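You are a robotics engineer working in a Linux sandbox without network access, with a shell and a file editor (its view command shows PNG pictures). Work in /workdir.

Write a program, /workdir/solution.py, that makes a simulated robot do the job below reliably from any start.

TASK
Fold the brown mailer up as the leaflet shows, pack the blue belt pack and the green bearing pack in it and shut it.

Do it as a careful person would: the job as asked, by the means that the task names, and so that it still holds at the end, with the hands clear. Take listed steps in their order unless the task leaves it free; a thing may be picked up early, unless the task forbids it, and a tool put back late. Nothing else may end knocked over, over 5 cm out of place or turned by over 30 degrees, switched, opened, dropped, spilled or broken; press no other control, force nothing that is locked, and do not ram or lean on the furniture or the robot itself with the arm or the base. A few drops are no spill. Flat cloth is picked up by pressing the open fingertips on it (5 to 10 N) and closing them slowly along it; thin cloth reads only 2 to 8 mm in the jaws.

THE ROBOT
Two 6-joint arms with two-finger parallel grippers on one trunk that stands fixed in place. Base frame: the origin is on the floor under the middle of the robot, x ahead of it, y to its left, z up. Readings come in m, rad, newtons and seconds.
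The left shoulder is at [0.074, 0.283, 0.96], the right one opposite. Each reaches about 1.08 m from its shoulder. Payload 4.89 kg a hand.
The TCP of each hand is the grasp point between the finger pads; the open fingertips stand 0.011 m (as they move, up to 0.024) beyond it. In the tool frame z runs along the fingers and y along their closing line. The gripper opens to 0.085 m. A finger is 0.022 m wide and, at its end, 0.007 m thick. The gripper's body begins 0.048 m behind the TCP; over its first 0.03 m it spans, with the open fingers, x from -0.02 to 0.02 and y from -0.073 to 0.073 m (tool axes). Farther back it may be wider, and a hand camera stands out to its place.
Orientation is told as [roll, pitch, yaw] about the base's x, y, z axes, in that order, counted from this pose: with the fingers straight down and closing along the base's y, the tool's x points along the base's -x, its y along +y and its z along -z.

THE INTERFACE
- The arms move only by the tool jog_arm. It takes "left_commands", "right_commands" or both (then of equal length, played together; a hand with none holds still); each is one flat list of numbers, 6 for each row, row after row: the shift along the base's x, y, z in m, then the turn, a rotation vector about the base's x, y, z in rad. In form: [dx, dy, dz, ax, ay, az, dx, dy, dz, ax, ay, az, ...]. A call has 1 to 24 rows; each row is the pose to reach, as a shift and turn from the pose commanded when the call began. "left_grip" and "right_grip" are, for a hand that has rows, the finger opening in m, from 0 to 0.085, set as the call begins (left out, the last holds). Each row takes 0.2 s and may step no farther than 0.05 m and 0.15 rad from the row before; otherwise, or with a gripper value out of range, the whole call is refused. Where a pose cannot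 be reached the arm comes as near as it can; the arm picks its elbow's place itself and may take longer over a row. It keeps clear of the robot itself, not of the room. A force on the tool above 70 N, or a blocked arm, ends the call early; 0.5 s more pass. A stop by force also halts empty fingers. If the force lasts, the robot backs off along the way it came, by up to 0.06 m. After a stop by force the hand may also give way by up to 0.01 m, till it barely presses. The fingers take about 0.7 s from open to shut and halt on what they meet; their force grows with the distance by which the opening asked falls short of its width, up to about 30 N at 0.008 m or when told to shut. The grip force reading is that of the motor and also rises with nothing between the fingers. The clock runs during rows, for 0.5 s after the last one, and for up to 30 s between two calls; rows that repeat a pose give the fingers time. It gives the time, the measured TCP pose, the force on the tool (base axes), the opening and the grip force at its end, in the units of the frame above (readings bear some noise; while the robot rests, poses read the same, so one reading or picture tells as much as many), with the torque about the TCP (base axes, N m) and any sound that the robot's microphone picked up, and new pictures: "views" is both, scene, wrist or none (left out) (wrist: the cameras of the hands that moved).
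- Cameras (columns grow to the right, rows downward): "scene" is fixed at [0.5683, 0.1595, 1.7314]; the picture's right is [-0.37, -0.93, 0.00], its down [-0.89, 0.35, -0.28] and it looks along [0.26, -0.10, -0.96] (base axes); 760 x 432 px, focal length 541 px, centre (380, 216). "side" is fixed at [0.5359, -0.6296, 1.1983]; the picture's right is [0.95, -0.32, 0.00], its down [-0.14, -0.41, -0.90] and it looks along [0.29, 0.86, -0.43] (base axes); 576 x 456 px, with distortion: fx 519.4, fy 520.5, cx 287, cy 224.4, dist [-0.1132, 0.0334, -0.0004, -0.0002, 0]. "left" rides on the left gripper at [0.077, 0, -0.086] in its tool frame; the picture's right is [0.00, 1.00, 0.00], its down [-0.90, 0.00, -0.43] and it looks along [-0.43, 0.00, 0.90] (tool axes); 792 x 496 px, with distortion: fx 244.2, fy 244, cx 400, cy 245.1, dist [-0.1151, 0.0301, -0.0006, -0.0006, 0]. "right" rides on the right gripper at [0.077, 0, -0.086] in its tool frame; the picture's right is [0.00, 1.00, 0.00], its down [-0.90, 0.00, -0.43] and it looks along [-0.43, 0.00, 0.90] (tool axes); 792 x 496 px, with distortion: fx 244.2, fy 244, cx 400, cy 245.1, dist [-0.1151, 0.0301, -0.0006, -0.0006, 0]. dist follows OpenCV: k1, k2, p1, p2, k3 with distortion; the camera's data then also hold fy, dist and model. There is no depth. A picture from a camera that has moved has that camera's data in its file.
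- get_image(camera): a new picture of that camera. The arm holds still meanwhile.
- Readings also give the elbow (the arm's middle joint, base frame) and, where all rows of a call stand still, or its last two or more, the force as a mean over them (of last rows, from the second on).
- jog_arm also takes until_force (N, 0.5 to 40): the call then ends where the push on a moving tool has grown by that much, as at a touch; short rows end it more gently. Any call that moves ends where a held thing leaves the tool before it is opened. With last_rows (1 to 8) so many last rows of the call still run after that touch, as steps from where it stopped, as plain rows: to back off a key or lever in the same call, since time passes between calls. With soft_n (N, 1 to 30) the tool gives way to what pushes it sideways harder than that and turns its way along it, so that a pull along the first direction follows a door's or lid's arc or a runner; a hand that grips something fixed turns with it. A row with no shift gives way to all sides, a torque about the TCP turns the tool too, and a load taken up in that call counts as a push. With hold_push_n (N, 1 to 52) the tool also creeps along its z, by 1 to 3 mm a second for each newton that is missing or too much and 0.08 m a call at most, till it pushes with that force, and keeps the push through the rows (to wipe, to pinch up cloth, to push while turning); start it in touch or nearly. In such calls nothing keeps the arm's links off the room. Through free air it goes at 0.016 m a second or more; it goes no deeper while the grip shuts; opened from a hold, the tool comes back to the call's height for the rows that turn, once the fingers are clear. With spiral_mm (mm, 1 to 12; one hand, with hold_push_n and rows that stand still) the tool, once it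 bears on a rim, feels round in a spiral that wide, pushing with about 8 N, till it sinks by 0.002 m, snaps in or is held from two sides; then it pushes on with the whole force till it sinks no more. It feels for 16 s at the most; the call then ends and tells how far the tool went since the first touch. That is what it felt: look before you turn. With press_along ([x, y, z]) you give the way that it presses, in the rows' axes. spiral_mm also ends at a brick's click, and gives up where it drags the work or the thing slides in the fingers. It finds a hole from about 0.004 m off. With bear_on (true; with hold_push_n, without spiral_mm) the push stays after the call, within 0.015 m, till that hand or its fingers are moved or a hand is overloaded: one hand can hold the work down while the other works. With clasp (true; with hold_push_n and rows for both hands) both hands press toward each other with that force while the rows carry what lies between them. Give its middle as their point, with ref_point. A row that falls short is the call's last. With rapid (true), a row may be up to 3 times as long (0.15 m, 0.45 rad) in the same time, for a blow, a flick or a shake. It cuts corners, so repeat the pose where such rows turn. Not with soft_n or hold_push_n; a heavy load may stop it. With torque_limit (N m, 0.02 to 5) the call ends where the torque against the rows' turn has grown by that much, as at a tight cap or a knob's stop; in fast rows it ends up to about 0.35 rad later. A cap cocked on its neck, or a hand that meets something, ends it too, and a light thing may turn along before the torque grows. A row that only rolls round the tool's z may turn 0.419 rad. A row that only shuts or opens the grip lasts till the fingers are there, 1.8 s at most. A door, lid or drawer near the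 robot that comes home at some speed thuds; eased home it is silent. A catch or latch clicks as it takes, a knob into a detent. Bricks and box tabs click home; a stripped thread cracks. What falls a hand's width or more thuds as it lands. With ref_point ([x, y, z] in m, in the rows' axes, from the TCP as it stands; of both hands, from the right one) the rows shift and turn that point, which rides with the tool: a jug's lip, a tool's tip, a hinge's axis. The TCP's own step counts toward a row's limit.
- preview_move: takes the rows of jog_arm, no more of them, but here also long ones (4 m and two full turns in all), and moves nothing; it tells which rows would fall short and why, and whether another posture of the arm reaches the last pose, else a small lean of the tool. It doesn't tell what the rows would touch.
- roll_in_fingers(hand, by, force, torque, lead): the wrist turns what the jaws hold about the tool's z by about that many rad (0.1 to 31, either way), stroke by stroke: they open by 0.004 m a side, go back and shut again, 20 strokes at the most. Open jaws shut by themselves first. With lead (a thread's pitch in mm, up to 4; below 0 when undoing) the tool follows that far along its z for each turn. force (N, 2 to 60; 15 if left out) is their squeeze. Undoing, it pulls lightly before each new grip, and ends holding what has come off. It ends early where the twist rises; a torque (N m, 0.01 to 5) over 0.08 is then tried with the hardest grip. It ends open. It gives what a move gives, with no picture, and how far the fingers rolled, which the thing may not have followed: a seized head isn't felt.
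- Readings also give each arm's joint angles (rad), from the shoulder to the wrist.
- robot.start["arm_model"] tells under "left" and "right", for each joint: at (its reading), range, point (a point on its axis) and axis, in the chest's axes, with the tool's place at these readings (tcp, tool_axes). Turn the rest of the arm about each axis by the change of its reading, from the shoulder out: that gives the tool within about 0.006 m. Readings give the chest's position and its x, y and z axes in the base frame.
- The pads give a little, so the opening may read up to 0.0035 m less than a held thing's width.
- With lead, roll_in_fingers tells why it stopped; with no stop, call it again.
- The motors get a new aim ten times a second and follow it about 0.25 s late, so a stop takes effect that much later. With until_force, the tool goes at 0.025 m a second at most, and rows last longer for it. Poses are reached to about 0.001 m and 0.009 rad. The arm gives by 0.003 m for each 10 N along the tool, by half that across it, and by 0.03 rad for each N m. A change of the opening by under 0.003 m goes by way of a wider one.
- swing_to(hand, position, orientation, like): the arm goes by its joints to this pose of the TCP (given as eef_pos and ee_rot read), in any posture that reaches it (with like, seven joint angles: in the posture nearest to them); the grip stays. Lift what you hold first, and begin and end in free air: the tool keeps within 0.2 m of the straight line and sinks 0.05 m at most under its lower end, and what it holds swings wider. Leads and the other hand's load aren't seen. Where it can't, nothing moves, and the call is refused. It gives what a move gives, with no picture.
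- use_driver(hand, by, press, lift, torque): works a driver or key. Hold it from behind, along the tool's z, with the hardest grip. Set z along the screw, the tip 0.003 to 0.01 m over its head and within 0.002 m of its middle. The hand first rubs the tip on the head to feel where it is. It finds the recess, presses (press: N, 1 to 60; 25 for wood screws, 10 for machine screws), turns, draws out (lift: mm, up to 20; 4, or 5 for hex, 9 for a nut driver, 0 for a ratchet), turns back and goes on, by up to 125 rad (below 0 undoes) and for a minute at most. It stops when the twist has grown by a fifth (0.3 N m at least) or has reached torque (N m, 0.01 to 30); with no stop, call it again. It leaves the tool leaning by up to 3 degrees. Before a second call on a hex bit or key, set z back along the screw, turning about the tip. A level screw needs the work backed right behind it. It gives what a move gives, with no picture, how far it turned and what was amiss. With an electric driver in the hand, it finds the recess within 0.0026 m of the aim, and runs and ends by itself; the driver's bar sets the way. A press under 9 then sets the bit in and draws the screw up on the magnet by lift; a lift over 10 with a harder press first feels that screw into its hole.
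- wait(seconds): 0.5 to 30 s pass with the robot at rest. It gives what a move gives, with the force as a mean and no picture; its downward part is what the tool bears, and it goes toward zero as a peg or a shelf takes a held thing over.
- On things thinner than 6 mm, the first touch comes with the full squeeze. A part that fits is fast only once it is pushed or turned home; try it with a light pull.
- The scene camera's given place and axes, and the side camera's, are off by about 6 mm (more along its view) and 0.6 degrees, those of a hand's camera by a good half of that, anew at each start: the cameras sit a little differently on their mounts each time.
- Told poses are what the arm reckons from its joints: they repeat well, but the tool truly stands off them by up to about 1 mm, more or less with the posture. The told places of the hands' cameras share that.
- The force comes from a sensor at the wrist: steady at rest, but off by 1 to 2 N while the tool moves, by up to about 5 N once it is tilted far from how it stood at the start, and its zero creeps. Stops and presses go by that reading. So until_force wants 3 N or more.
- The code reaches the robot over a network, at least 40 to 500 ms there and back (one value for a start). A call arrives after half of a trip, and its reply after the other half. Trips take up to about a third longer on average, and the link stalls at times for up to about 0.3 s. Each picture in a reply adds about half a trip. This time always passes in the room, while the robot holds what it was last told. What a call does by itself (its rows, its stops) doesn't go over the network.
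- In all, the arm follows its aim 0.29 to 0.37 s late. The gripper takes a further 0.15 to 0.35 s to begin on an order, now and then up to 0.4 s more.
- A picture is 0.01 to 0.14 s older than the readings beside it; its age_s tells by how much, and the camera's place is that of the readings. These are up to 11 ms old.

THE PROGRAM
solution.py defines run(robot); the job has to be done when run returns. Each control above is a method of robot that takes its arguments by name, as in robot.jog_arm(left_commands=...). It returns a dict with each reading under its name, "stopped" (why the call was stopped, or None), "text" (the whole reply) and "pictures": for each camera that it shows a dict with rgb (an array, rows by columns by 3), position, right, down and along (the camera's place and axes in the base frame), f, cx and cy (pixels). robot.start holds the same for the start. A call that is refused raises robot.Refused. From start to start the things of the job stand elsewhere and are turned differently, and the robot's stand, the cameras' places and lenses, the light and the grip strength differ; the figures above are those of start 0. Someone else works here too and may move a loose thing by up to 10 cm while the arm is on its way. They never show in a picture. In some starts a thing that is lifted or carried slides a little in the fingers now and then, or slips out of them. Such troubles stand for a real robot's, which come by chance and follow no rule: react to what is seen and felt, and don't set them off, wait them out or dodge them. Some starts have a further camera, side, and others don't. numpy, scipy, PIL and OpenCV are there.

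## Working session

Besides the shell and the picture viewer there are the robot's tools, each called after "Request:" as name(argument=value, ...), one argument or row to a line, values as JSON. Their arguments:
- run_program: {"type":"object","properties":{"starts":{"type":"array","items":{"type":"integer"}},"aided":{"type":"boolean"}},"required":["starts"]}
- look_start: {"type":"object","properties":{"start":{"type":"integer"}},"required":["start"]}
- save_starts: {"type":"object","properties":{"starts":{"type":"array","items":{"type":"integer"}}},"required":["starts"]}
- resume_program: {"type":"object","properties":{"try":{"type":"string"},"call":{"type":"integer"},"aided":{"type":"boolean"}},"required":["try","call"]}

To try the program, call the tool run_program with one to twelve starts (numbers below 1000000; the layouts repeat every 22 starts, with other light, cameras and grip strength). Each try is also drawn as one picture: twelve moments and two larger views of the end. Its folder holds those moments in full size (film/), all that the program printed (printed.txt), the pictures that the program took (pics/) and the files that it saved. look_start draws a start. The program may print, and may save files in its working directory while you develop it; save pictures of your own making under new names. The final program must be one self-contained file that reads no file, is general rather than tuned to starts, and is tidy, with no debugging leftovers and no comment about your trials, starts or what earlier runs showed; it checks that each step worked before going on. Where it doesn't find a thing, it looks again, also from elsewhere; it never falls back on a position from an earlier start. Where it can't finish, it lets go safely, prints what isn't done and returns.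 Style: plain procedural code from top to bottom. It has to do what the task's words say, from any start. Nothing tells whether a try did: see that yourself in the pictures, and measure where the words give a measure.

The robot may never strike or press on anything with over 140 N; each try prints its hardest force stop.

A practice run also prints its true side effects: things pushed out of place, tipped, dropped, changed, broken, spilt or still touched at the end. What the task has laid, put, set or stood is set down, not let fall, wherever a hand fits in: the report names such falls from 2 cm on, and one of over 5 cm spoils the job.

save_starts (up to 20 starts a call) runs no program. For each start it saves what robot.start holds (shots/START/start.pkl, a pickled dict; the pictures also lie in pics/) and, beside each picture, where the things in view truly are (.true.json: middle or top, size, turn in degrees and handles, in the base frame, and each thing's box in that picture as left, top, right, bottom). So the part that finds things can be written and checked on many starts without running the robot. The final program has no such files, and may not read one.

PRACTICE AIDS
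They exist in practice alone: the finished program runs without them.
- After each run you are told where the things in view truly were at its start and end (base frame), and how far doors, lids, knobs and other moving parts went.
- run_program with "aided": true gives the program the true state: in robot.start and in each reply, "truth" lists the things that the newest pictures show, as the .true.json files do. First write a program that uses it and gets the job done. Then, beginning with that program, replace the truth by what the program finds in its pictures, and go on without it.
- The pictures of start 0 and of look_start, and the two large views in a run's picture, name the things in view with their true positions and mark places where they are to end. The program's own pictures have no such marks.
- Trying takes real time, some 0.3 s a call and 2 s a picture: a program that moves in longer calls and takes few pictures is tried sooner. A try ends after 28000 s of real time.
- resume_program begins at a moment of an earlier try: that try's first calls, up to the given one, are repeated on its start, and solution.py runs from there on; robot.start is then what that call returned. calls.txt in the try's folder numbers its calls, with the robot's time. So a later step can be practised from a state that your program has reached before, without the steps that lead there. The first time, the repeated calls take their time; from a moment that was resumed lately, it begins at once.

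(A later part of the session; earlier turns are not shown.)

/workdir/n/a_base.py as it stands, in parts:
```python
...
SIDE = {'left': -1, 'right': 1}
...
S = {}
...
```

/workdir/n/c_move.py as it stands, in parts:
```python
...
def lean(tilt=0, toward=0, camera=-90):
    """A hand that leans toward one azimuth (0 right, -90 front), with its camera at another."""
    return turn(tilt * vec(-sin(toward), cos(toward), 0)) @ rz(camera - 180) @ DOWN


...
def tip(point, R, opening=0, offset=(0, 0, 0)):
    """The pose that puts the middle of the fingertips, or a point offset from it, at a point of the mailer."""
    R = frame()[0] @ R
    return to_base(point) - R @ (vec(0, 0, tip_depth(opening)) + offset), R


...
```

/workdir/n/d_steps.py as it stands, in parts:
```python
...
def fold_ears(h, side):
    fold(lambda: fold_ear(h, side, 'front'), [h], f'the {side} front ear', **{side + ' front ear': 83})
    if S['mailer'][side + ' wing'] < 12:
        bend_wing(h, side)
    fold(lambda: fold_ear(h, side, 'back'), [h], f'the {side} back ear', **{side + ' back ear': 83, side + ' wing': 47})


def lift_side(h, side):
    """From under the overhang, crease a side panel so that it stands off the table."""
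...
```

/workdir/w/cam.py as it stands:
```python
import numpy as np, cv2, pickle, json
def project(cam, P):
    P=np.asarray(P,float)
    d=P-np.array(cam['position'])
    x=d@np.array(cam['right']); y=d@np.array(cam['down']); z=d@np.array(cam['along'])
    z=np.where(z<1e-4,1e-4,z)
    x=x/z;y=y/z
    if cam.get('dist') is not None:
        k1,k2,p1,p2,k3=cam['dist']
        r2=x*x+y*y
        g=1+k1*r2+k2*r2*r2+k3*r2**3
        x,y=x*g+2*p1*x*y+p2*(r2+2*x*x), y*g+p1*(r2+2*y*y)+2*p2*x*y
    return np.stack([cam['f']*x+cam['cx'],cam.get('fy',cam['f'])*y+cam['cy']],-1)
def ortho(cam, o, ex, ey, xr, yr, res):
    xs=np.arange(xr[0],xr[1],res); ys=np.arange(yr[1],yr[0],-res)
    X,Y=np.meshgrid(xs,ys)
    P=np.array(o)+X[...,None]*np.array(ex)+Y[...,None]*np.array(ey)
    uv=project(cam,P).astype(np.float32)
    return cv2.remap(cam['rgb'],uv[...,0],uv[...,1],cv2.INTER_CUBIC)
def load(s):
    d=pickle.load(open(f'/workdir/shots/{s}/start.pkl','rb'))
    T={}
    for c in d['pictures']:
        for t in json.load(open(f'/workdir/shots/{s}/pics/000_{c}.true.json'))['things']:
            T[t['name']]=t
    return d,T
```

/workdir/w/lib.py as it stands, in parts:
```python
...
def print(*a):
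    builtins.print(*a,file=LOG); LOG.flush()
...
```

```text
truly, parts that move: brown mailer right inner wall turns from 90 (shut) to 0 (open) degrees: 0 at the start, 0 to 109.2 on the way, 86.4 at the end; brown mailer right wall top turns from 90 (shut) to 0 (open) degrees: 0 at the start, 0 to 98.4 on the way, 92.9 at the end; brown mailer left front ear turns from 90 (shut) to 0 (open) degrees: -0 at the start, -19.3 to 160.1 on the way, 89.5 at the end; brown mailer right outer wall turns from 90 (shut) to 0 (open) degrees: -0 at the start, -0 to 90.4 on the way, 89.5 at the end; brown mailer right back ear turns from 90 (shut) to 0 (open) degrees: 0 at the start, -16.3 to 158.9 on the way, 89.5 at the end; brown mailer front wall turns from 90 (shut) to 0 (open) degrees: 0 at the start, -0.8 to 142.1 on the way, 86.1 at the end; brown mailer right front ear turns from 90 (shut) to 0 (open) degrees: -0 at the start, -19.3 to 156.2 on the way, 89.5 at the end; brown mailer left outer wall turns from 90 (shut) to 0 (open) degrees: -0 at the start, -0 to 90.4 on the way, 89.5 at the end
The mailer is folded, packed and shut.

start 106: the program ran to its end; ended at 508 s after 247 calls; force stops 0; side effects: none; picture: runs/051_start106/film.png
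truly, at the start (base frame, m): brown mailer middle [0.781, 0.16, 0.741], turned -71.0 degrees; blue belt pack middle [0.965, 0.397, 0.748], turned 168.0 degrees; brown mailer inside top [0.785, 0.162, 0.743], turned -71.0 degrees; green bearing pack middle [1.032, -0.019, 0.748], turned -159.0 degrees; brown mailer left front ear middle [0.665, 0.242, 0.741], turned to -0.0 degrees (shut 90.0, open 0.0); brown mailer left inner wall middle [0.722, 0.337, 0.741], turned to 0.0 degrees (shut 90.0, open 0.0); brown mailer left wall top middle [0.732, 0.307, 0.741], turned to 0.0 degrees (shut 90.0, open 0.0); brown mailer left outer wall middle [0.742, 0.276, 0.741], turned to -0.0 degrees (shut 90.0, open 0.0); brown mailer front wall middle [0.701, 0.133, 0.741], turned to 0.0 degrees (shut 90.0, open 0.0); brown mailer right front ear middle [0.738, 0.025, 0.741], turned to -0.0 degrees (shut 90.0, open 0.0); green cloth middle [0.788, -0.399, 0.755], its own corners [[0.834, -0.355, 0.741], [0.722, -0.386, 0.741], [0.705, -0.457, 0.741], [0.913, -0.426, 0.741]], 30% lying open; brown mailer left back ear middle [0.825, 0.296, 0.741], turned to 0.0 degrees (shut 90.0, open 0.0)
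truly, at the end (base frame, m): brown mailer middle [0.725, 0.163, 0.741], turned -90.0 degrees; blue belt pack middle [0.755, 0.167, 0.751], turned 90.0 degrees; brown mailer inside top [0.729, 0.163, 0.743], turned -90.0 degrees; green bearing pack middle [0.703, 0.163, 0.751], turned -89.0 degrees; brown mailer left wall top middle [0.725, 0.253, 0.8], turned to 90.5 degrees (shut 90.0, open 0.0); brown mailer right wall top middle [0.726, 0.073, 0.799], turned to 91.3 degrees (shut 90.0, open 0.0); brown mailer left outer wall middle [0.725, 0.257, 0.771], turned to 89.5 degrees (shut 90.0, open 0.0); brown mailer right outer wall middle [0.726, 0.07, 0.771], turned to 89.5 degrees (shut 90.0, open 0.0); brown mailer left lid wing middle [0.725, 0.245, 0.776], turned to 90.2 degrees (shut 90.0, open 0.0); brown mailer right lid wing middle [0.726, 0.081, 0.776], turned to 90.3 degrees (shut 90.0, open 0.0); brown mailer left inner wall middle [0.725, 0.25, 0.771], turned to 88.8 degrees (shut 90.0, open 0.0); brown mailer right inner wall middle [0.726, 0.077, 0.771], turned to 88.0 degrees (shut 90.0, open 0.0); brown mailer left back ear middle [0.756, 0.254, 0.769], turned to 89.5 degrees (shut 90.0, open 0.0); brown mailer right front ear middle [0.693, 0.073, 0.77], turned to 89.5 degrees (shut 90.0, open 0.0); brown mailer right back ear middle [0.757, 0.073, 0.769], turned to 89.5 degrees (shut 90.0, open 0.0); brown mailer left front ear middle [0.692, 0.253, 0.77], turned to 89.5 degrees (shut 90.0, open 0.0)
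truly, parts that move: brown mailer left front ear turns from 90 (shut) to 0 (open) degrees: -0 at the start, -22.6 to 158.6 on the way, 89.5 at the end; brown mailer left inner wall turns from 90 (shut) to 0 (open) degrees: 0 at the start, 0 to 119.8 on the way, 88.8 at the end; brown mailer left wall top turns from 90 (shut) to 0 (open) degrees: 0 at the start, 0 to 93.1 on the way, 90.5 at the end; brown mailer left outer wall turns from 90 (shut) to 0 (open) degrees: -0 at the start, -0 to 90.4 on the way, 89.5 at the end; brown mailer front wall turns from 90 (shut) to 0 (open) degrees: 0 at the start, -1 to 143.7 on the way, 87.8 at the end; brown mailer right front ear turns from 90 (shut) to 0 (open) degrees: -0 at the start, -22.6 to 154 on the way, 89.5 at the end; brown mailer left back ear turns from 90 (shut) to 0 (open) degrees: 0 at the start, -14.6 to 161.5 on the way, 89.5 at the end; brown mailer right outer wall turns from 90 (shut) to 0 (open) degrees: -0 at the start, -0.3 to 90.4 on the way, 89.5 at the end
The mailer is folded, packed and shut.

start 107: the program ran to its end; ended at 532 s after 246 calls; force stops 0; side effects: none; picture: runs/051_start107/film.png
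truly, at the start (base frame, m): brown mailer middle [0.726, 0.113, 0.741], turned -103.0 degrees; blue belt pack middle [0.964, 0.333, 0.748], turned 106.0 degrees; brown mailer inside top [0.73, 0.112, 0.743], turned -103.0 degrees; green bearing pack middle [1.054, -0.146, 0.748], turned 34.0 degrees; brown mailer left front ear middle [0.671, 0.244, 0.741], turned to -0.0 degrees (shut 90.0, open 0.0); brown mailer right inner wall middle [0.682, -0.069, 0.741], turned to 0.0 degrees (shut 90.0, open 0.0); brown mailer front wall middle [0.643, 0.132, 0.741], turned to 0.0 degrees (shut 90.0, open 0.0); brown mailer right wall top middle [0.69, -0.038, 0.741], turned to 0.0 degrees (shut 90.0, open 0.0); brown mailer right front ear middle [0.617, 0.021, 0.741], turned to -0.0 degrees (shut 90.0, open 0.0); brown mailer left wall top middle [0.762, 0.263, 0.741], turned to 0.0 degrees (shut 90.0, open 0.0); brown mailer left inner wall middle [0.769, 0.294, 0.741], turned to 0.0 degrees (shut 90.0, open 0.0); brown mailer left outer wall middle [0.754, 0.232, 0.741], turned to -0.0 degrees (shut 90.0, open 0.0); brown mailer right outer wall middle [0.697, -0.007, 0.741], turned to -0.0 degrees (shut 90.0, open 0.0); green cloth middle [0.738, -0.399, 0.755], its own corners [[0.784, -0.355, 0.741], [0.672, -0.386, 0.741], [0.655, -0.457, 0.741], [0.863, -0.426, 0.741]], 30% lying open
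truly, at the end (base frame, m): brown mailer middle [0.681, 0.103, 0.741], turned -89.0 degrees; blue belt pack middle [0.711, 0.101, 0.751], turned 91.0 degrees; brown mailer inside top [0.685, 0.103, 0.743], turned -89.0 degrees; green bearing pack middle [0.657, 0.102, 0.751], turned 91.0 degrees; brown mailer right wall top middle [0.682, 0.012, 0.799], turned to 92.9 degrees (shut 90.0, open 0.0); brown mailer left wall top middle [0.679, 0.193, 0.799], turned to 91.5 degrees (shut 90.0, open 0.0); brown mailer right outer wall middle [0.682, 0.009, 0.771], turned to 89.5 degrees (shut 90.0, open 0.0); brown mailer left outer wall middle [0.679, 0.196, 0.771], turned to 89.5 degrees (shut 90.0, open 0.0); brown mailer right lid wing middle [0.682, 0.021, 0.776], turned to 91.2 degrees (shut 90.0, open 0.0); brown mailer left lid wing middle [0.68, 0.185, 0.776], turned to 89.6 degrees (shut 90.0, open 0.0); brown mailer right inner wall middle [0.682, 0.016, 0.771], turned to 86.4 degrees (shut 90.0, open 0.0); brown mailer left inner wall middle [0.679, 0.189, 0.771], turned to 87.8 degrees (shut 90.0, open 0.0); brown mailer right front ear middle [0.648, 0.012, 0.771], turned to 89.5 degrees (shut 90.0, open 0.0); brown mailer left front ear middle [0.646, 0.192, 0.771], turned to 89.5 degrees (shut 90.0, open 0.0); brown mailer right back ear middle [0.713, 0.013, 0.769], turned to 89.5 degrees (shut 90.0, open 0.0); brown mailer left back ear middle [0.71, 0.193, 0.769], turned to 89.5 degrees (shut 90.0, open 0.0)
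truly, parts that move: brown mailer left front ear turns from 90 (shut) to 0 (open) degrees: -0 at the start, -23.3 to 158.8 on the way, 89.5 at the end; brown mailer right inner wall turns from 90 (shut) to 0 (open) degrees: 0 at the start, 0 to 108.9 on the way, 86.4 at the end; brown mailer front wall turns from 90 (shut) to 0 (open) degrees: 0 at the start, -0.9 to 143.6 on the way, 86.2 at the end; brown mailer right wall top turns from 90 (shut) to 0 (open) degrees: 0 at the start, 0 to 99 on the way, 92.9 at the end; brown mailer right front ear turns from 90 (shut) to 0 (open) degrees: -0 at the start, -23.3 to 155.5 on the way, 89.5 at the end; brown mailer left wall top turns from 90 (shut) to 0 (open) degrees: 0 at the start, 0 to 93.8 on the way, 91.5 at the end; brown mailer left inner wall turns from 90 (shut) to 0 (open) degrees: 0 at the start, 0 to 110.5 on the way, 87.8 at the end; brown mailer left outer wall turns from 90 (shut) to 0 (open) degrees: -0 at the start, -0 to 90.3 on the way, 89.5 at the end
The mailer is folded, packed and shut.

start 108: the program ran to its end; ended at 474 s after 235 calls; force stops 0; side effects: none; picture: runs/051_start108/film.png
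truly, at the start (base frame, m): brown mailer middle [0.738, 0.015, 0.741], turned -100.0 degrees; blue belt pack middle [0.929, 0.25, 0.748], turned -125.0 degrees; brown mailer inside top [0.742, 0.014, 0.743], turned -100.0 degrees; green bearing pack middle [0.819, -0.203, 0.748], turned -24.0 degrees; brown mailer right inner wall middle [0.705, -0.169, 0.741], turned to 0.0 degrees (shut 90.0, open 0.0); brown mailer right wall top middle [0.711, -0.138, 0.741], turned to 0.0 degrees (shut 90.0, open 0.0); brown mailer right front ear middle [0.635, -0.084, 0.741], turned to -0.0 degrees (shut 90.0, open 0.0); brown mailer right outer wall middle [0.716, -0.106, 0.741], turned to -0.0 degrees (shut 90.0, open 0.0); brown mailer left inner wall middle [0.77, 0.198, 0.741], turned to 0.0 degrees (shut 90.0, open 0.0); brown mailer left front ear middle [0.675, 0.142, 0.741], turned to -0.0 degrees (shut 90.0, open 0.0); brown mailer right back ear middle [0.8, -0.113, 0.741], turned to 0.0 degrees (shut 90.0, open 0.0); brown mailer left wall top middle [0.765, 0.167, 0.741], turned to 0.0 degrees (shut 90.0, open 0.0); brown mailer left outer wall middle [0.759, 0.135, 0.741], turned to -0.0 degrees (shut 90.0, open 0.0); brown mailer front wall middle [0.654, 0.029, 0.741], turned to 0.0 degrees (shut 90.0, open 0.0); green cloth middle [0.738, -0.449, 0.755], its own corners [[0.784, -0.405, 0.741], [0.672, -0.436, 0.741], [0.655, -0.507, 0.741], [0.863, -0.476, 0.741]], 30% lying open; purple dusting nozzle middle [0.902, -0.355, 0.779], turned -90.0 degrees
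truly, at the end (base frame, m): brown mailer middle [0.679, 0.077, 0.741], turned -88.0 degrees; blue belt pack middle [0.706, 0.078, 0.751], turned -88.0 degrees; brown mailer inside top [0.683, 0.077, 0.743], turned -88.0 degrees; green bearing pack middle [0.655, 0.077, 0.751], turned -88.0 degrees; brown mailer right wall top middle [0.682, -0.013, 0.799], turned to 92.3 degrees (shut 90.0, open 0.0); brown mailer left wall top middle [0.676, 0.167, 0.799], turned to 92.1 degrees (shut 90.0, open 0.0); brown mailer right outer wall middle [0.682, -0.017, 0.771], turned to 89.5 degrees (shut 90.0, open 0.0); brown mailer left outer wall middle [0.676, 0.17, 0.771], turned to 89.5 degrees (shut 90.0, open 0.0); brown mailer right lid wing middle [0.682, -0.005, 0.776], turned to 90.3 degrees (shut 90.0, open 0.0); brown mailer left lid wing middle [0.677, 0.159, 0.776], turned to 88.9 degrees (shut 90.0, open 0.0); brown mailer right inner wall middle [0.682, -0.009, 0.771], turned to 87.0 degrees (shut 90.0, open 0.0); brown mailer left inner wall middle [0.676, 0.163, 0.771], turned to 87.1 degrees (shut 90.0, open 0.0); brown mailer right front ear middle [0.649, -0.014, 0.77], turned to 89.5 degrees (shut 90.0, open 0.0); brown mailer left front ear middle [0.644, 0.166, 0.77], turned to 89.5 degrees (shut 90.0, open 0.0); brown mailer right back ear middle [0.713, -0.012, 0.769], turned to 89.5 degrees (shut 90.0, open 0.0); brown mailer left back ear middle [0.707, 0.168, 0.769], turned to 89.5 degrees (shut 90.0, open 0.0)
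truly, parts that move: brown mailer right inner wall turns from 90 (shut) to 0 (open) degrees: 0 at the start, 0 to 109 on the way, 87 at the end; brown mailer right wall top turns from 90 (shut) to 0 (open) degrees: 0 at the start, 0 to 98.8 on the way, 92.3 at the end; brown mailer right front ear turns from 90 (shut) to 0 (open) degrees: -0 at the start, -14.8 to 157.9 on the way, 89.5 at the end; brown mailer right outer wall turns from 90 (shut) to 0 (open) degrees: -0 at the start, -0 to 90.4 on the way, 89.5 at the end; brown mailer left inner wall turns from 90 (shut) to 0 (open) degrees: 0 at the start, 0 to 106.8 on the way, 87.1 at the end; brown mailer left front ear turns from 90 (shut) to 0 (open) degrees: -0 at the start, -14.8 to 160.3 on the way, 89.5 at the end; brown mailer right back ear turns from 90 (shut) to 0 (open) degrees: 0 at the start, -16.9 to 160.4 on the way, 89.5 at the end; brown mailer left wall top turns from 90 (shut) to 0 (open) degrees: 0 at the start, 0 to 98.4 on the way, 92.1 at the end
The mailer is folded, packed and shut.

start 109: the program ran to its end; ended at 549 s after 255 calls; force stops 0; side effects: none; picture: runs/051_start109/film.png
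truly, at the start (base frame, m): brown mailer middle [0.759, 0.257, 0.741], turned -90.0 degrees; blue belt pack middle [0.952, 0.445, 0.748], turned -14.0 degrees; brown mailer inside top [0.763, 0.257, 0.743], turned -90.0 degrees; green bearing pack middle [0.973, -0.041, 0.748], turned 135.0 degrees; brown mailer left front ear middle [0.676, 0.373, 0.741], turned to -0.0 degrees (shut 90.0, open 0.0); brown mailer front wall middle [0.674, 0.258, 0.741], turned to 0.0 degrees (shut 90.0, open 0.0); brown mailer left wall top middle [0.76, 0.412, 0.741], turned to 0.0 degrees (shut 90.0, open 0.0); brown mailer left outer wall middle [0.76, 0.38, 0.741], turned to -0.0 degrees (shut 90.0, open 0.0); brown mailer left inner wall middle [0.76, 0.444, 0.741], turned to 0.0 degrees (shut 90.0, open 0.0); brown mailer right front ear middle [0.675, 0.143, 0.741], turned to -0.0 degrees (shut 90.0, open 0.0); brown mailer left back ear middle [0.844, 0.372, 0.741], turned to 0.0 degrees (shut 90.0, open 0.0); brown mailer back wall middle [0.845, 0.257, 0.741], turned to -0.0 degrees (shut 90.0, open 0.0); brown mailer right outer wall middle [0.759, 0.135, 0.741], turned to -0.0 degrees (shut 90.0, open 0.0); green cloth middle [0.738, -0.349, 0.755], its own corners [[0.784, -0.305, 0.741], [0.672, -0.336, 0.741], [0.655, -0.407, 0.741], [0.863, -0.376, 0.741]], 30% lying open
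truly, at the end (base frame, m): brown mailer middle [0.679, 0.16, 0.741], turned -89.0 degrees; blue belt pack middle [0.706, 0.161, 0.751], turned -90.0 degrees; brown mailer inside top [0.683, 0.161, 0.743], turned -89.0 degrees; green bearing pack middle [0.66, 0.161, 0.751], turned 91.0 degrees; brown mailer left wall top middle [0.678, 0.251, 0.8], turned to 88.0 degrees (shut 90.0, open 0.0); brown mailer right wall top middle [0.68, 0.07, 0.8], turned to 88.8 degrees (shut 90.0, open 0.0); brown mailer left outer wall middle [0.678, 0.254, 0.771], turned to 89.5 degrees (shut 90.0, open 0.0); brown mailer right outer wall middle [0.68, 0.067, 0.771], turned to 89.5 degrees (shut 90.0, open 0.0); brown mailer left lid wing middle [0.678, 0.242, 0.776], turned to 90.3 degrees (shut 90.0, open 0.0); brown mailer left inner wall middle [0.678, 0.247, 0.771], turned to 91.3 degrees (shut 90.0, open 0.0); brown mailer right lid wing middle [0.68, 0.079, 0.776], turned to 90.5 degrees (shut 90.0, open 0.0); brown mailer right inner wall middle [0.68, 0.074, 0.771], turned to 90.4 degrees (shut 90.0, open 0.0); brown mailer right front ear middle [0.645, 0.07, 0.772], turned to 89.4 degrees (shut 90.0, open 0.0); brown mailer left front ear middle [0.643, 0.25, 0.772], turned to 89.4 degrees (shut 90.0, open 0.0); brown mailer left back ear middle [0.709, 0.251, 0.769], turned to 89.5 degrees (shut 90.0, open 0.0); brown mailer right back ear middle [0.711, 0.071, 0.769], turned to 89.5 degrees (shut 90.0, open 0.0)
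truly, parts that move: brown mailer left front ear turns from 90 (shut) to 0 (open) degrees: -0 at the start, -19.7 to 161 on the way, 89.4 at the end; brown mailer front wall turns from 90 (shut) to 0 (open) degrees: 0 at the start, -0.8 to 142.3 on the way, 84.2 at the end; brown mailer left wall top turns from 90 (shut) to 0 (open) degrees: 0 at the start, 0 to 90.2 on the way, 88 at the end; brown mailer left outer wall turns from 90 (shut) to 0 (open) degrees: -0 at the start, -0 to 90.4 on the way, 89.5 at the end; brown mailer left inner wall turns from 90 (shut) to 0 (open) degrees: 0 at the start, 0 to 111.4 on the way, 91.3 at the end; brown mailer right front ear turns from 90 (shut) to 0 (open) degrees: -0 at the start, -19.7 to 158 on the way, 89.4 at the end; brown mailer left back ear turns from 90 (shut) to 0 (open) degrees: 0 at the start, -17.9 to 158.9 on the way, 89.5 at the end; brown mailer back wall turns from 90 (shut) to 0 (open) degrees: -0 at the start, -0.4 to 143.3 on the way, 91.3 at the end
The mailer is folded, packed and shut.

start 110: the program ran to its end; ended at 541 s after 236 calls; force stops 0; side effects: none; picture: runs/051_start110/film.png
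truly, at the start (base frame, m): brown mailer middle [0.774, 0.085, 0.741], turned -61.0 degrees; blue belt pack middle [0.754, 0.39, 0.748], turned -80.0 degrees; brown mailer inside top [0.778, 0.087, 0.743], turned -61.0 degrees; green bearing pack middle [0.78, -0.173, 0.748], turned -176.0 degrees; brown mailer left inner wall middle [0.685, 0.249, 0.741], turned to 0.0 degrees (shut 90.0, open 0.0); brown mailer left wall top middle [0.7, 0.221, 0.741], turned to 0.0 degrees (shut 90.0, open 0.0); brown mailer left front ear middle [0.645, 0.146, 0.741], turned to -0.0 degrees (shut 90.0, open 0.0); brown mailer left outer wall middle [0.715, 0.193, 0.741], turned to -0.0 degrees (shut 90.0, open 0.0); brown mailer left back ear middle [0.793, 0.227, 0.741], turned to 0.0 degrees (shut 90.0, open 0.0); brown mailer front wall middle [0.7, 0.044, 0.741], turned to 0.0 degrees (shut 90.0, open 0.0); brown mailer right front ear middle [0.756, -0.056, 0.741], turned to -0.0 degrees (shut 90.0, open 0.0); brown mailer left lid wing middle [0.874, 0.258, 0.741], turned to 0.0 degrees (shut 90.0, open 0.0); brown mailer back wall middle [0.849, 0.127, 0.741], turned to -0.0 degrees (shut 90.0, open 0.0)
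truly, at the end (base frame, m): brown mailer middle [0.68, 0.109, 0.741], turned -87.0 degrees; blue belt pack middle [0.71, 0.109, 0.751], turned -87.0 degrees; brown mailer inside top [0.684, 0.109, 0.743], turned -87.0 degrees; green bearing pack middle [0.66, 0.108, 0.751], turned -87.0 degrees; brown mailer left wall top middle [0.676, 0.199, 0.799], turned to 91.6 degrees (shut 90.0, open 0.0); brown mailer right wall top middle [0.684, 0.019, 0.799], turned to 92.4 degrees (shut 90.0, open 0.0); brown mailer left outer wall middle [0.676, 0.202, 0.771], turned to 89.5 degrees (shut 90.0, open 0.0); brown mailer right outer wall middle [0.684, 0.015, 0.771], turned to 89.5 degrees (shut 90.0, open 0.0); brown mailer left lid wing middle [0.676, 0.19, 0.776], turned to 90.2 degrees (shut 90.0, open 0.0); brown mailer left inner wall middle [0.676, 0.195, 0.771], turned to 87.7 degrees (shut 90.0, open 0.0); brown mailer right lid wing middle [0.684, 0.027, 0.776], turned to 92.1 degrees (shut 90.0, open 0.0); brown mailer left back ear middle [0.707, 0.2, 0.769], turned to 89.5 degrees (shut 90.0, open 0.0); brown mailer right inner wall middle [0.684, 0.022, 0.771], turned to 86.9 degrees (shut 90.0, open 0.0); brown mailer right front ear middle [0.65, 0.017, 0.771], turned to 89.5 degrees (shut 90.0, open 0.0); brown mailer left front ear middle [0.642, 0.197, 0.771], turned to 89.5 degrees (shut 90.0, open 0.0); brown mailer right back ear middle [0.715, 0.02, 0.769], turned to 89.5 degrees (shut 90.0, open 0.0)
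truly, parts that move: brown mailer left inner wall turns from 90 (shut) to 0 (open) degrees: 0 at the start, 0 to 109.1 on the way, 87.7 at the end; brown mailer left wall top turns from 90 (shut) to 0 (open) degrees: 0 at the start, 0 to 93.7 on the way, 91.6 at the end; brown mailer left front ear turns from 90 (shut) to 0 (open) degrees: -0 at the start, -20.3 to 159 on the way, 89.5 at the end; brown mailer left outer wall turns from 90 (shut) to 0 (open) degrees: -0 at the start, -0 to 90.3 on the way, 89.5 at the end; brown mailer left back ear turns from 90 (shut) to 0 (open) degrees: 0 at the start, -15.4 to 158 on the way, 89.5 at the end; brown mailer front wall turns from 90 (shut) to 0 (open) degrees: 0 at the start, -0.8 to 142.8 on the way, 85.5 at the end; brown mailer right front ear turns from 90 (shut) to 0 (open) degrees: -0 at the start, -20.3 to 156.4 on the way, 89.5 at the end; brown mailer left lid wing turns from 90 (shut) to 0 (open) degrees: 0 at the start, 0 to 172 on the way, 90.2 at the end
The mailer is folded, packed and shut.

start 111: the program ran to its end; ended at 546 s after 235 calls; force stops 0; side effects: none; picture: runs/051_start111/film.png
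truly, at the start (base frame, m): brown mailer middle [0.741, 0.135, 0.741], turned -93.0 degrees; blue belt pack middle [0.956, 0.346, 0.748], turned -83.0 degrees; brown mailer inside top [0.745, 0.135, 0.743], turned -93.0 degrees; green bearing pack middle [0.829, -0.112, 0.748], turned -158.0 degrees; brown mailer left front ear middle [0.664, 0.255, 0.741], turned to -0.0 degrees (shut 90.0, open 0.0); brown mailer front wall middle [0.656, 0.14, 0.741], turned to 0.0 degrees (shut 90.0, open 0.0); brown mailer left inner wall middle [0.752, 0.322, 0.741], turned to 0.0 degrees (shut 90.0, open 0.0); brown mailer left wall top middle [0.75, 0.29, 0.741], turned to 0.0 degrees (shut 90.0, open 0.0); brown mailer right front ear middle [0.651, 0.025, 0.741], turned to -0.0 degrees (shut 90.0, open 0.0); brown mailer left outer wall middle [0.748, 0.258, 0.741], turned to -0.0 degrees (shut 90.0, open 0.0); brown mailer right inner wall middle [0.731, -0.051, 0.741], turned to 0.0 degrees (shut 90.0, open 0.0); brown mailer right wall top middle [0.733, -0.019, 0.741], turned to 0.0 degrees (shut 90.0, open 0.0); brown mailer right outer wall middle [0.734, 0.013, 0.741], turned to -0.0 degrees (shut 90.0, open 0.0)
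truly, at the end (base frame, m): brown mailer middle [0.677, 0.128, 0.741], turned -91.0 degrees; blue belt pack middle [0.705, 0.126, 0.751], turned -91.0 degrees; brown mailer inside top [0.681, 0.128, 0.743], turned -91.0 degrees; green bearing pack middle [0.655, 0.126, 0.751], turned -90.0 degrees; brown mailer left wall top middle [0.678, 0.218, 0.799], turned to 90.5 degrees (shut 90.0, open 0.0); brown mailer right wall top middle [0.676, 0.037, 0.799], turned to 91.2 degrees (shut 90.0, open 0.0); brown mailer left outer wall middle [0.678, 0.221, 0.771], turned to 89.5 degrees (shut 90.0, open 0.0); brown mailer right outer wall middle [0.676, 0.034, 0.771], turned to 89.5 degrees (shut 90.0, open 0.0); brown mailer left lid wing middle [0.678, 0.209, 0.776], turned to 91.9 degrees (shut 90.0, open 0.0); brown mailer left inner wall middle [0.678, 0.214, 0.771], turned to 88.8 degrees (shut 90.0, open 0.0); brown mailer left front ear middle [0.644, 0.218, 0.771], turned to 89.4 degrees (shut 90.0, open 0.0); brown mailer right lid wing middle [0.676, 0.046, 0.776], turned to 90.9 degrees (shut 90.0, open 0.0); brown mailer right inner wall middle [0.676, 0.041, 0.771], turned to 88.1 degrees (shut 90.0, open 0.0); brown mailer right front ear middle [0.642, 0.038, 0.771], turned to 89.5 degrees (shut 90.0, open 0.0); brown mailer left back ear middle [0.709, 0.217, 0.769], turned to 89.5 degrees (shut 90.0, open 0.0); brown mailer right back ear middle [0.707, 0.037, 0.769], turned to 89.5 degrees (shut 90.0, open 0.0)
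truly, parts that move: brown mailer left front ear turns from 90 (shut) to 0 (open) degrees: -0 at the start, -17.8 to 160.9 on the way, 89.4 at the end; brown mailer front wall turns from 90 (shut) to 0 (open) degrees: 0 at the start, -0.9 to 141.5 on the way, 84.6 at the end; brown mailer left inner wall turns from 90 (shut) to 0 (open) degrees: 0 at the start, 0 to 120.6 on the way, 88.8 at the end; brown mailer left wall top turns from 90 (shut) to 0 (open) degrees: 0 at the start, 0 to 92.9 on the way, 90.5 at the end; brown mailer right front ear turns from 90 (shut) to 0 (open) degrees: -0 at the start, -17.8 to 156 on the way, 89.5 at the end; brown mailer left outer wall turns from 90 (shut) to 0 (open) degrees: -0 at the start, -0 to 90.5 on the way, 89.5 at the end; brown mailer right inner wall turns from 90 (shut) to 0 (open) degrees: 0 at the start, 0 to 109.1 on the way, 88.1 at the end; brown mailer right wall top turns from 90 (shut) to 0 (open) degrees: 0 at the start, 0 to 93.5 on the way, 91.2 at the end
The mailer is folded, packed and shut.
```

```bash
cd /workdir; ./lg 051_start100 "== bring" 60 | cut -c1-200; ./lg 051_start104 "== fold_all" 100 | tail -32 | cut -c1-220
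```

```text
/workdir/runs/051_start100
== bring_to_edge call 15 edge 602.8 111.7 -2.2
#16 32s drag_blank L(147.4 66.5 2.6) F(-2 1 4) w0.0/11 R(-147.8 66.9 2.2) F(-0 2 2) w0.0/16 
#17 34s drag_blank L(150.4 70.5 101.1) F(0 -1 -1) w0.0/15 R(-150.7 70.1 101.7) F(1 2 1) w0.0/16 
   LOOK #19 drag_blank ok=1 a=0.80 (720 45 -0.1) 
== fold_walls call 19 edge 719.7 31.4 -0.1
#20 38s raise_back_wall R(1.0 -93.1 34.1) F(-0 2 2) w60.4/0 
#21 41s raise_back_wall L(-175.9 175.1 67.5) F(-0 -2 1) w0.0/15 
#22 44s raise_back_wall R(0.2 -93.1 -15.1) F(-0 1 3) w60.4/0 
#23 46s raise_back_wall L(-72.5 175.1 13.7) F(-1 -1 0) w0.0/15 
#24 49s raise_back_wall R(0.5 -93.3 19.0) F(-0 2 2) w60.4/0 
#25 51s raise_back_wall R(-10.0 -1.0 28.6) F(-1 1 2) w60.4/0 
#26 53s bear/raise_back_wall R(-9.3 -0.8 17.8) F(-0 2 1) w60.4/0 TOUCH
#27 55s pres/raise_back_wall R(-8.7 0.3 11.2) F(-0 7 26) w61.6/2 
#28 58s raise_back_wall L(-72.6 -11.1 98.5) F(-1 1 1) w0.0/15 
#29 61s raise_back_wall L(-72.5 -29.1 86.6) F(-6 21 22) w0.0/14 
#30 66s raise_back_wall L(-200.3 0.2 135.0) F(0 -0 -0) w0.0/15 
#31 68s ease/raise_back_wall R(-9.7 -2.2 15.0) F(0 2 2) w64.4/0 
#32 72s raise_back_wall R(149.6 -143.7 109.1) F(-1 1 2) w64.4/0 
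   LOOK #33 fold_walls ok=1 a=0.95 (727 25 -4.8) back=68 lw=18
#34 76s hold_base L(32.7 17.7 13.5) F(1 -1 1) w40.0/0 
#35 77s bear/hold_base L(32.8 17.4 3.1) F(0 -1 1) w40.0/0 TOUCH
#36 80s pres/hold_base L(33.2 17.5 2.5) F(-3 2 26) w43.2/6 
#37 84s raise_front_wall R(-63.1 -111.8 -21.1) F(-0 1 1) w0.0/17 
#38 88s raise_front_wall R(-62.7 -23.0 29.6) F(-5 -11 16) w0.0/11 
#39 90s raise_front_wall R(-62.3 -22.0 30.4) F(-1 -4 4) w0.0/11 TOUCH
#40 96s raise_front_wall R(-190.8 -27.2 126.9) F(0 0 -0) w0.0/17 
   LOOK #41 fold_walls ok=1 a=0.68 (728 25 -4.7) front=79 back=68 lw=18
== fold_all_ears call 41 edge 728.3 11.7 -4.8
#42 100s fold_ear R(-125.9 -85.8 16.1) F(-0 1 -2) w0.0/17 
#43 104s fold_ear R(-59.7 -36.4 25.7) F(0 1 -1) w0.0/17 
#44 107s fold_ear R(-180.1 -42.6 106.4) F(0 2 -2) w0.0/18 
   LOOK #45 fold_ears ok=1 a=0.71 (735 25 -2.4) front=80 back=67 lw=18
#46 110s fold_ear R(-126.0 94.1 9.2) F(1 2 -2) w0.0/17 
#47 114s fold_ear R(-63.9 44.6 30.5) F(-2 0 0) w0.0/17 right hand out of reach, approached as far as the arm can: row 12 (row 12: the arm would meet the other arm; short by 0.006 m and 0.0 rad)
GIVE UP GiveUp('a pose was out of reach')
#51 118s let_go L(25.4 15.1 0.1) F(2 0 9) w67.6/3 
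#52 120s let_go L(23.6 15.8 4.4) F(0 -1 -1) w62.0/0 stopped in row 1 (left hand): the held thing left the tool
#53 126s let_go L(3.1 15.3 119.2) F(0 -1 -1) w63.2/0 
#54 128s let_go R(-63.8 44.8 32.1) F(-1 2 0) w20.0/0 
#55 134s let_go R(-104.8 34.3 146.9) F(0 2 -1) w20.0/0 
END cpu 8
Not done, the mailer is not packed and shut: a pose was out of reach.
#60 126s fold_ear L(-60.4 -43.5 31.6) F(-1 -1 0) w0.0/31 
#61 128s fold_ear L(-180.3 -44.9 110.4) F(-0 -3 -1) w0.0/32 
   LOOK #62 fold_ears ok=1 a=0.92 (688 149 -89.7) front=69 back=62 lw=17 rw=44
#63 132s fold_ear L(-126.7 92.4 10.5) F(-1 -2 -1) w0.0/32 
#64 136s fold_ear L(-60.8 48.9 36.4) F(-3 -2 5) w0.0/32 
#65 139s fold_ear L(-180.5 44.6 110.1) F(0 -2 -1) w0.0/32 
   LOOK #66 fold_ears ok=1 a=0.93 (688 149 -89.8) front=69 back=60 lw=47 rw=45
#67 143s lift L(-188.4 -47.0 -24.6) F(-1 -3 1) w0.0/32 
#68 146s lift L(-118.7 -40.1 93.7) F(-1 -3 1) w0.0/32 
#69 150s lift L(-220.2 -19.9 135.2) F(-1 -1 0) w0.0/32 
   LOOK #70 lift_side ok=1 a=0.91 (689 149 -89.7) front=69 back=61 lo=38 lw=51 rw=45
#71 153s right_walls L(-75.8 100.2 42.4) F(0 -3 -1) w0.0/32 
#72 155s right_walls L(-77.3 68.6 44.0) F(-1 7 -1) w0.0/31 
#73 157s right_walls L(-179.6 99.9 110.3) F(0 -2 -1) w0.0/31 
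#74 160s right_walls L(-75.2 -100.5 41.7) F(-0 -3 -0) w0.0/31 
#75 162s right_walls L(-76.1 -66.6 42.9) F(-1 -8 2) w0.0/31 
#76 163s right_walls L(-179.8 -99.6 110.2) F(-0 -3 -1) w0.0/31 
#77 165s right_walls L(-199.8 -0.1 135.0) F(-0 -1 0) w0.0/32 
#78 167s ease/free_base R(32.1 18.8 3.8) F(-0 0 0) w44.0/0 
#79 170s free_base R(200.1 -0.1 135.0) F(-1 1 0) w0.0/29 
   LOOK #81 fold_all_ears ok=1 a=0.86 (689 150 -90.2) front=79 back=68 lo=35 lw=51 rw=54
== prepare_sides call 81 edge -151.6 28.2 -0.0
#82 173s hold_ears R(92.9 11.2 27.9) F(-1 2 1) w26.0/0 
#83 174s hold_ears R(91.0 12.1 27.8) F(-1 3 1) w2.9/33 
#84 177s hold_ears R(90.4 9.2 8.6) F(-1 2 2) w2.9/33 stopped in row 7 (right hand): the force on the tool passed its limit at 70 N (the readings are from after the stop); the commanded pose is now the me
GIVE UP GiveUp('a hand ran into something')
#88 179s let_go L(-199.6 -1.0 137.9) F(-0 -0 -0) w20.0/0 
#89 185s let_go L(-199.5 -20.5 257.8) F(-0 -0 -0) w20.0/0 
#90 186s let_go R(90.5 9.3 10.6) F(-1 2 1) w22.9/0 
#91 192s let_go R(90.4 -40.1 121.2) F(-1 2 1) w22.9/0 
END cpu 9
Not done, the mailer is not packed and shut: a hand ran into something.
```

```bash
cd /workdir; for d in runs/047_* runs/050_start{9,34} runs/051_*; do echo -n "${d#runs/} "; grep " hold_ears R" $d/log.txt | sed -n 3,4p | sed -E 's/^#[0-9]+ [0-9]+s hold_ears //; s/(left|right) joints allow.*\]//' | cut -c1-58 | tr '\n' '|'; echo; done; grep -A12 "^84" runs/051_start104/calls.txt | head -5 | cut -c1-700
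```

```text
047_start23 R(90.1 10.1 9.4) F(-1 -4 17) w2.9/28 |R(90.8 10.2 9.6) F(-2 1 3) w3.2/28 |
047_start25 R(90.3 11.1 9.2) F(1 -4 19) w2.7/27 |R(91.1 10.9 9.6) F(-2 1 4) w3.1/27 |
047_start26 R(90.5 10.2 8.9) F(0 -1 17) w3.2/18 |R(91.0 9.1 9.0) F(-1 -0 3) w3.2/18 |
047_start27 R(90.1 10.6 9.8) F(1 -4 18) w2.8/22 |R(90.6 9.6 9.9) F(-0 -0 3) w3.2/22 |
047_start29 R(90.0 10.7 9.0) F(1 -4 18) w3.2/16 |R(90.1 10.6 9.2) F(-2 1 4) w3.2/16 |
047_start30 R(90.0 10.2 9.1) F(0 -4 18) w2.9/26 |R(90.9 9.9 9.2) F(-2 1 2) w3.1/26 |
047_start32 R(89.7 10.3 9.0) F(2 -3 19) w2.8/32 |R(90.2 10.0 9.2) F(1 2 2) w3.2/32 |
047_start33 R(88.8 11.6 24.2) F(-1 1 -0) w3.1/39 TOUCH|R(88.3 10.2 23.9) F(0 1 -0) w2.8/39 |
047_start35 R(88.4 11.9 23.6) F(-1 -1 1) w2.7/36 TOUCH|R(88.7 10.6 24.2) F(-1 -1 1) w2.7/36 |
047_start39 R(90.0 10.3 8.7) F(1 -6 18) w3.2/28 |R(90.2 10.0 9.0) F(-1 0 3) w2.8/28 |
047_start40 R(90.3 10.5 8.3) F(1 -3 16) w3.2/34 |R(91.0 9.5 8.8) F(0 -1 4) w2.8/34 |
047_start41 R(90.5 10.5 10.2) F(1 -3 20) w2.9/28 |R(90.8 9.9 10.5) F(1 2 3) w2.9/29 |
050_start9 R(89.5 13.2 8.9) F(1 -2 22) w2.9/22 |R(89.7 13.8 8.8) F(1 -3 10) w3.2/22 |
050_start34 R(89.7 13.6 9.0) F(-0 -1 19) w2.9/21 |R(89.7 15.6 8.8) F(1 -0 5) w3.2/21 |
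051_start100 
051_start101 R(90.8 9.1 8.9) F(0 -3 17) w3.2/19 |R(91.6 7.8 9.0) F(-0 2 3) w3.2/19 |
051_start102 R(89.7 9.7 9.3) F(-3 -8 19) w2.9/39 |R(90.1 9.6 9.5) F(-4 -1 4) w2.9/40 |
051_start103 R(90.4 10.1 9.0) F(2 -5 18) w3.2/19 |R(90.7 9.5 9.0) F(-0 -1 3) w2.9/19 |
051_start104 R(90.4 9.2 8.6) F(-1 2 2) w2.9/33 stopped in row 7 (right |
051_start105 R(89.8 10.4 8.8) F(0 -2 16) w3.2/20 |R(90.3 10.1 9.1) F(-1 3 1) w3.2/20 |
051_start106 R(90.1 10.8 8.9) F(1 -4 15) w2.6/38 |R(90.8 10.4 9.0) F(-0 -0 3) w3.3/38 |
051_start107 R(89.8 9.4 9.6) F(1 -4 18) w2.7/32 |R(91.1 8.2 10.0) F(1 -0 3) w2.7/32 |
051_start108 R(89.9 9.5 8.9) F(1 -7 18) w3.0/22 |R(90.7 9.1 8.9) F(-2 -0 3) w3.0/22 |
051_start109 R(90.4 10.4 9.1) F(3 -4 18) w2.8/18 |R(90.8 10.0 9.2) F(-0 2 2) w2.8/18 |
051_start110 R(89.3 10.5 8.9) F(2 -4 16) w2.9/23 |R(90.6 10.4 8.8) F(-1 1 1) w3.3/23 |
051_start111 R(91.2 10.2 8.8) F(0 -4 17) w2.7/37 |R(91.4 10.1 9.5) F(-2 1 3) w2.7/36 |
84 176.6 s jog_arm
85 176.6 s get_image
86 176.7 s get_image
87 176.8 s get_image
88 179.2 s jog_arm
```

```bash
cd /workdir; for d in runs/050_start{9,34} runs/051_*; do echo -n "${d#runs/} "; grep " raise_back_wall L" $d/log.txt | sed -n 4p | sed -E 's/^#[0-9]+ [0-9]+s raise_back_wall //' | cut -c1-44 | tr '\n' '|'; grep -E "== fold_walls|== fold_all" $d/log.txt | sed 's/.*edge//' | tr '\n' '|'; grep -m1 "LOOK.*fold_walls" $d/log.txt | sed 's/.*ok=//' | cut -c1-60; done
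cat > /tmp/sc2.py <<'E'
import copy
def fold_walls(_p=fold_walls):
    global base_holder
    f=S['robot']; S['mailer']={**S['mailer'],'x':733.,'y':25.,'yaw':-3.}; s0={k:copy.deepcopy(v) for k,v in S.items() if k!='robot'}; f0=copy.deepcopy(f.__dict__)
    for X in (32,45,58):
      for tilt in (0,7,12):
            base_holder=lambda side,x,y,z: tip((SIDE[side]*(X if x==32 else x),y,z),lean(tilt,90),40)
            S.update(copy.deepcopy(s0)); f.__dict__=copy.deepcopy(f0); f.bad={}
            _p(); fold_ears('right','left'); lift_side('right','left')
            print(X,tilt,' '.join('%s.%s:%s=%.0f'%(k[0][:9],k[1],n,x[0]*(1 if n=='far' else 1000)) for k,v in f.bad.items() for n,x,l in zip('far elbow wrist limit low arm beam leaf box'.split(),v,(-1,.25,.25,.1,.06,.04,.02,.02,.02)) if x[0]<l),flush=True)
    raise SystemExit
E
X="$(cat /tmp/sc2.py)" python3 n/dry.py 12
```

```text
050_start9 L(-71.4 -29.0 87.0) F(-5 20 24) w0.0/22 | 722.2 29.3 0.2| 731.1 14.3 -4.7|1 a=0.92 (731 30 -4.0) off(-0.1 -1.3 -0.0 t0) front=-2 lw=15
050_start34 L(-72.2 -27.6 86.9) F(-0 27 27) w0.0/20 | 722.6 29.3 0.2| 729.9 21.4 -3.1|1 a=0.90 (730 30 -4.2) off(1.4 1.7 0.2 t0) front=-2 lw=16
051_start100 L(-72.5 -29.1 86.6) F(-6 21 22) w0.0/14 | 719.7 31.4 -0.1| 728.3 11.7 -4.8|1 a=0.95 (727 25 -4.8) back=68 lw=18
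051_start101 L(-72.8 -27.2 86.1) F(5 21 29) w0.0/19 | -151.3 29.1 0.0| -149.1 28.7 -0.1|1 a=0.87 (634 147 -90.3) back=71 lw=21
051_start102 L(-73.4 -26.8 86.0) F(1 21 29) w0.0/32 | -111.6 30.4 0.2| -110.9 29.3 0.8|1 a=0.89 (637 111 -89.8) back=69 lw=22
051_start103 L(-72.8 -27.7 86.6) F(5 21 29) w0.0/19 | -150.7 31.0 0.3| -151.6 31.6 -0.2|1 a=0.87 (639 150 -89.6) back=72 lw=20
051_start104 L(-73.1 -27.6 85.0) F(2 20 22) w0.0/31 | -151.8 30.5 0.2| -150.3 28.1 0.0|1 a=0.94 (687 150 -90.1) back=70 lw=21
051_start105 L(-72.6 -27.3 86.3) F(4 23 28) w0.0/19 | -99.4 28.8 0.0| -97.2 28.1 0.0|1 a=0.96 (635 95 -90.4) back=70 lw=21
051_start106 L(-73.3 -28.1 86.2) F(4 22 25) w0.0/34 | -150.2 31.6 0.1| -149.0 28.7 0.5|1 a=0.93 (688 149 -90.2) back=70 lw=19
051_start107 L(-72.2 -27.9 85.8) F(1 19 33) w0.0/30 | -118.5 31.3 -0.1| -116.0 28.8 -0.1|1 a=0.92 (639 115 -90.7) back=73 lw=18
051_start108 L(-72.3 -27.6 86.5) F(3 21 24) w0.0/21 | -101.3 29.2 -0.0| -99.5 27.5 0.3|1 a=0.91 (634 99 -90.0) back=70 lw=20
051_start109 L(-73.5 -26.7 85.6) F(4 23 29) w0.0/19 | -151.4 29.4 0.1| -151.0 25.0 0.2|1 a=0.93 (634 147 -90.4) back=72 lw=19
051_start110 L(-72.2 -27.3 86.0) F(3 21 26) w0.0/15 | -100.5 31.2 0.1| -100.1 27.7 0.3|1 a=0.96 (638 101 -89.9) back=72 lw=22
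051_start111 L(-73.1 -26.8 86.4) F(8 24 32) w0.0/34 | -140.3 29.1 0.1| -138.6 27.4 0.2|1 a=0.92 (636 136 -90.4) back=72 lw=20
START 12
32 0 hold_base.l:box=12 raise_fro.r:arm=12 fold_ear.r:arm=-7 lift.r:arm=29
32 7 hold_base.l:box=7 raise_fro.r:arm=24 fold_ear.r:arm=11 lift.r:arm=37
32 12 hold_base.l:box=3 raise_fro.r:arm=33 fold_ear.r:arm=15
45 0 hold_base.l:box=12 raise_fro.r:arm=23 fold_ear.r:arm=-6 lift.r:arm=20
45 7 hold_base.l:box=7 raise_fro.r:arm=33 fold_ear.r:arm=2 lift.r:arm=34
45 12 hold_base.l:box=2 fold_ear.r:arm=6
58 0 hold_base.l:box=11 raise_fro.r:arm=34 fold_ear.r:arm=-16 lift.r:arm=11
58 7 hold_base.l:box=7 fold_ear.r:arm=-8 lift.r:arm=27
58 12 hold_base.l:box=2 fold_ear.r:arm=-3 lift.r:arm=36
```

```bash
cd /workdir; grep -h "out of reach" runs/*/log.txt runs/*/printed.txt | cut -c1-600 | sed -E 's/^.*w[0-9.]+\/[0-9]+//' | tail -12; grep -l "out of reach" runs/*/log.txt runs/*/printed.txt | wc -l
```

```text
   !!#49 right hand out of reach, approached as far as the arm can: row 8 (row 8: joint 4 at its end (1 is at the shoulder); short by 0.016 m and 0.14 rad)
   !!#66 left hand out of reach, approached as far as the arm can: row 13 (row 13: the arm can't take that pose from this posture; short by 0.006 m and 0.105 rad)
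   !!#39 right hand out of reach, approached as far as the arm can: row 7 (row 7: joint 3 at its end (1 is at the shoulder); short by 0.006 m and 0.035 rad)
   !!#196 right hand out of reach, approached as far as the arm can: row 7 (row 7: joint 3 at its end (1 is at the shoulder); short by 0.007 m and 0.017 rad)
#165 320s pick_up L(-262.6 322.0 29.9) F(-1 0 -0) w67.1 left hand out of reach, approached as far as the arm can: row 2 (row 2: joint 3 at its end (1 is at the shoulder); short by 0.02 m and 0.0 rad)
GIVE UP GiveUp('a pose was out of reach')
 right hand out of reach, approached as far as the arm can: row 12 (row 12: the arm would meet the other arm; short by 0.006 m and 0.0 rad)
GIVE UP GiveUp('a pose was out of reach')
    if 'out of reach' in r['text'] or 'thud' in r['text']: rep('BAD'); raise SystemError('reach or thud')
    if 'out of reach' in r['text'] or 'thud' in r['text']: rep('BAD'); raise SystemError('reach or thud')
Not done, the mailer is not packed and shut: a pose was out of reach.
Not done, the mailer is not packed and shut: a pose was out of reach.
10
```

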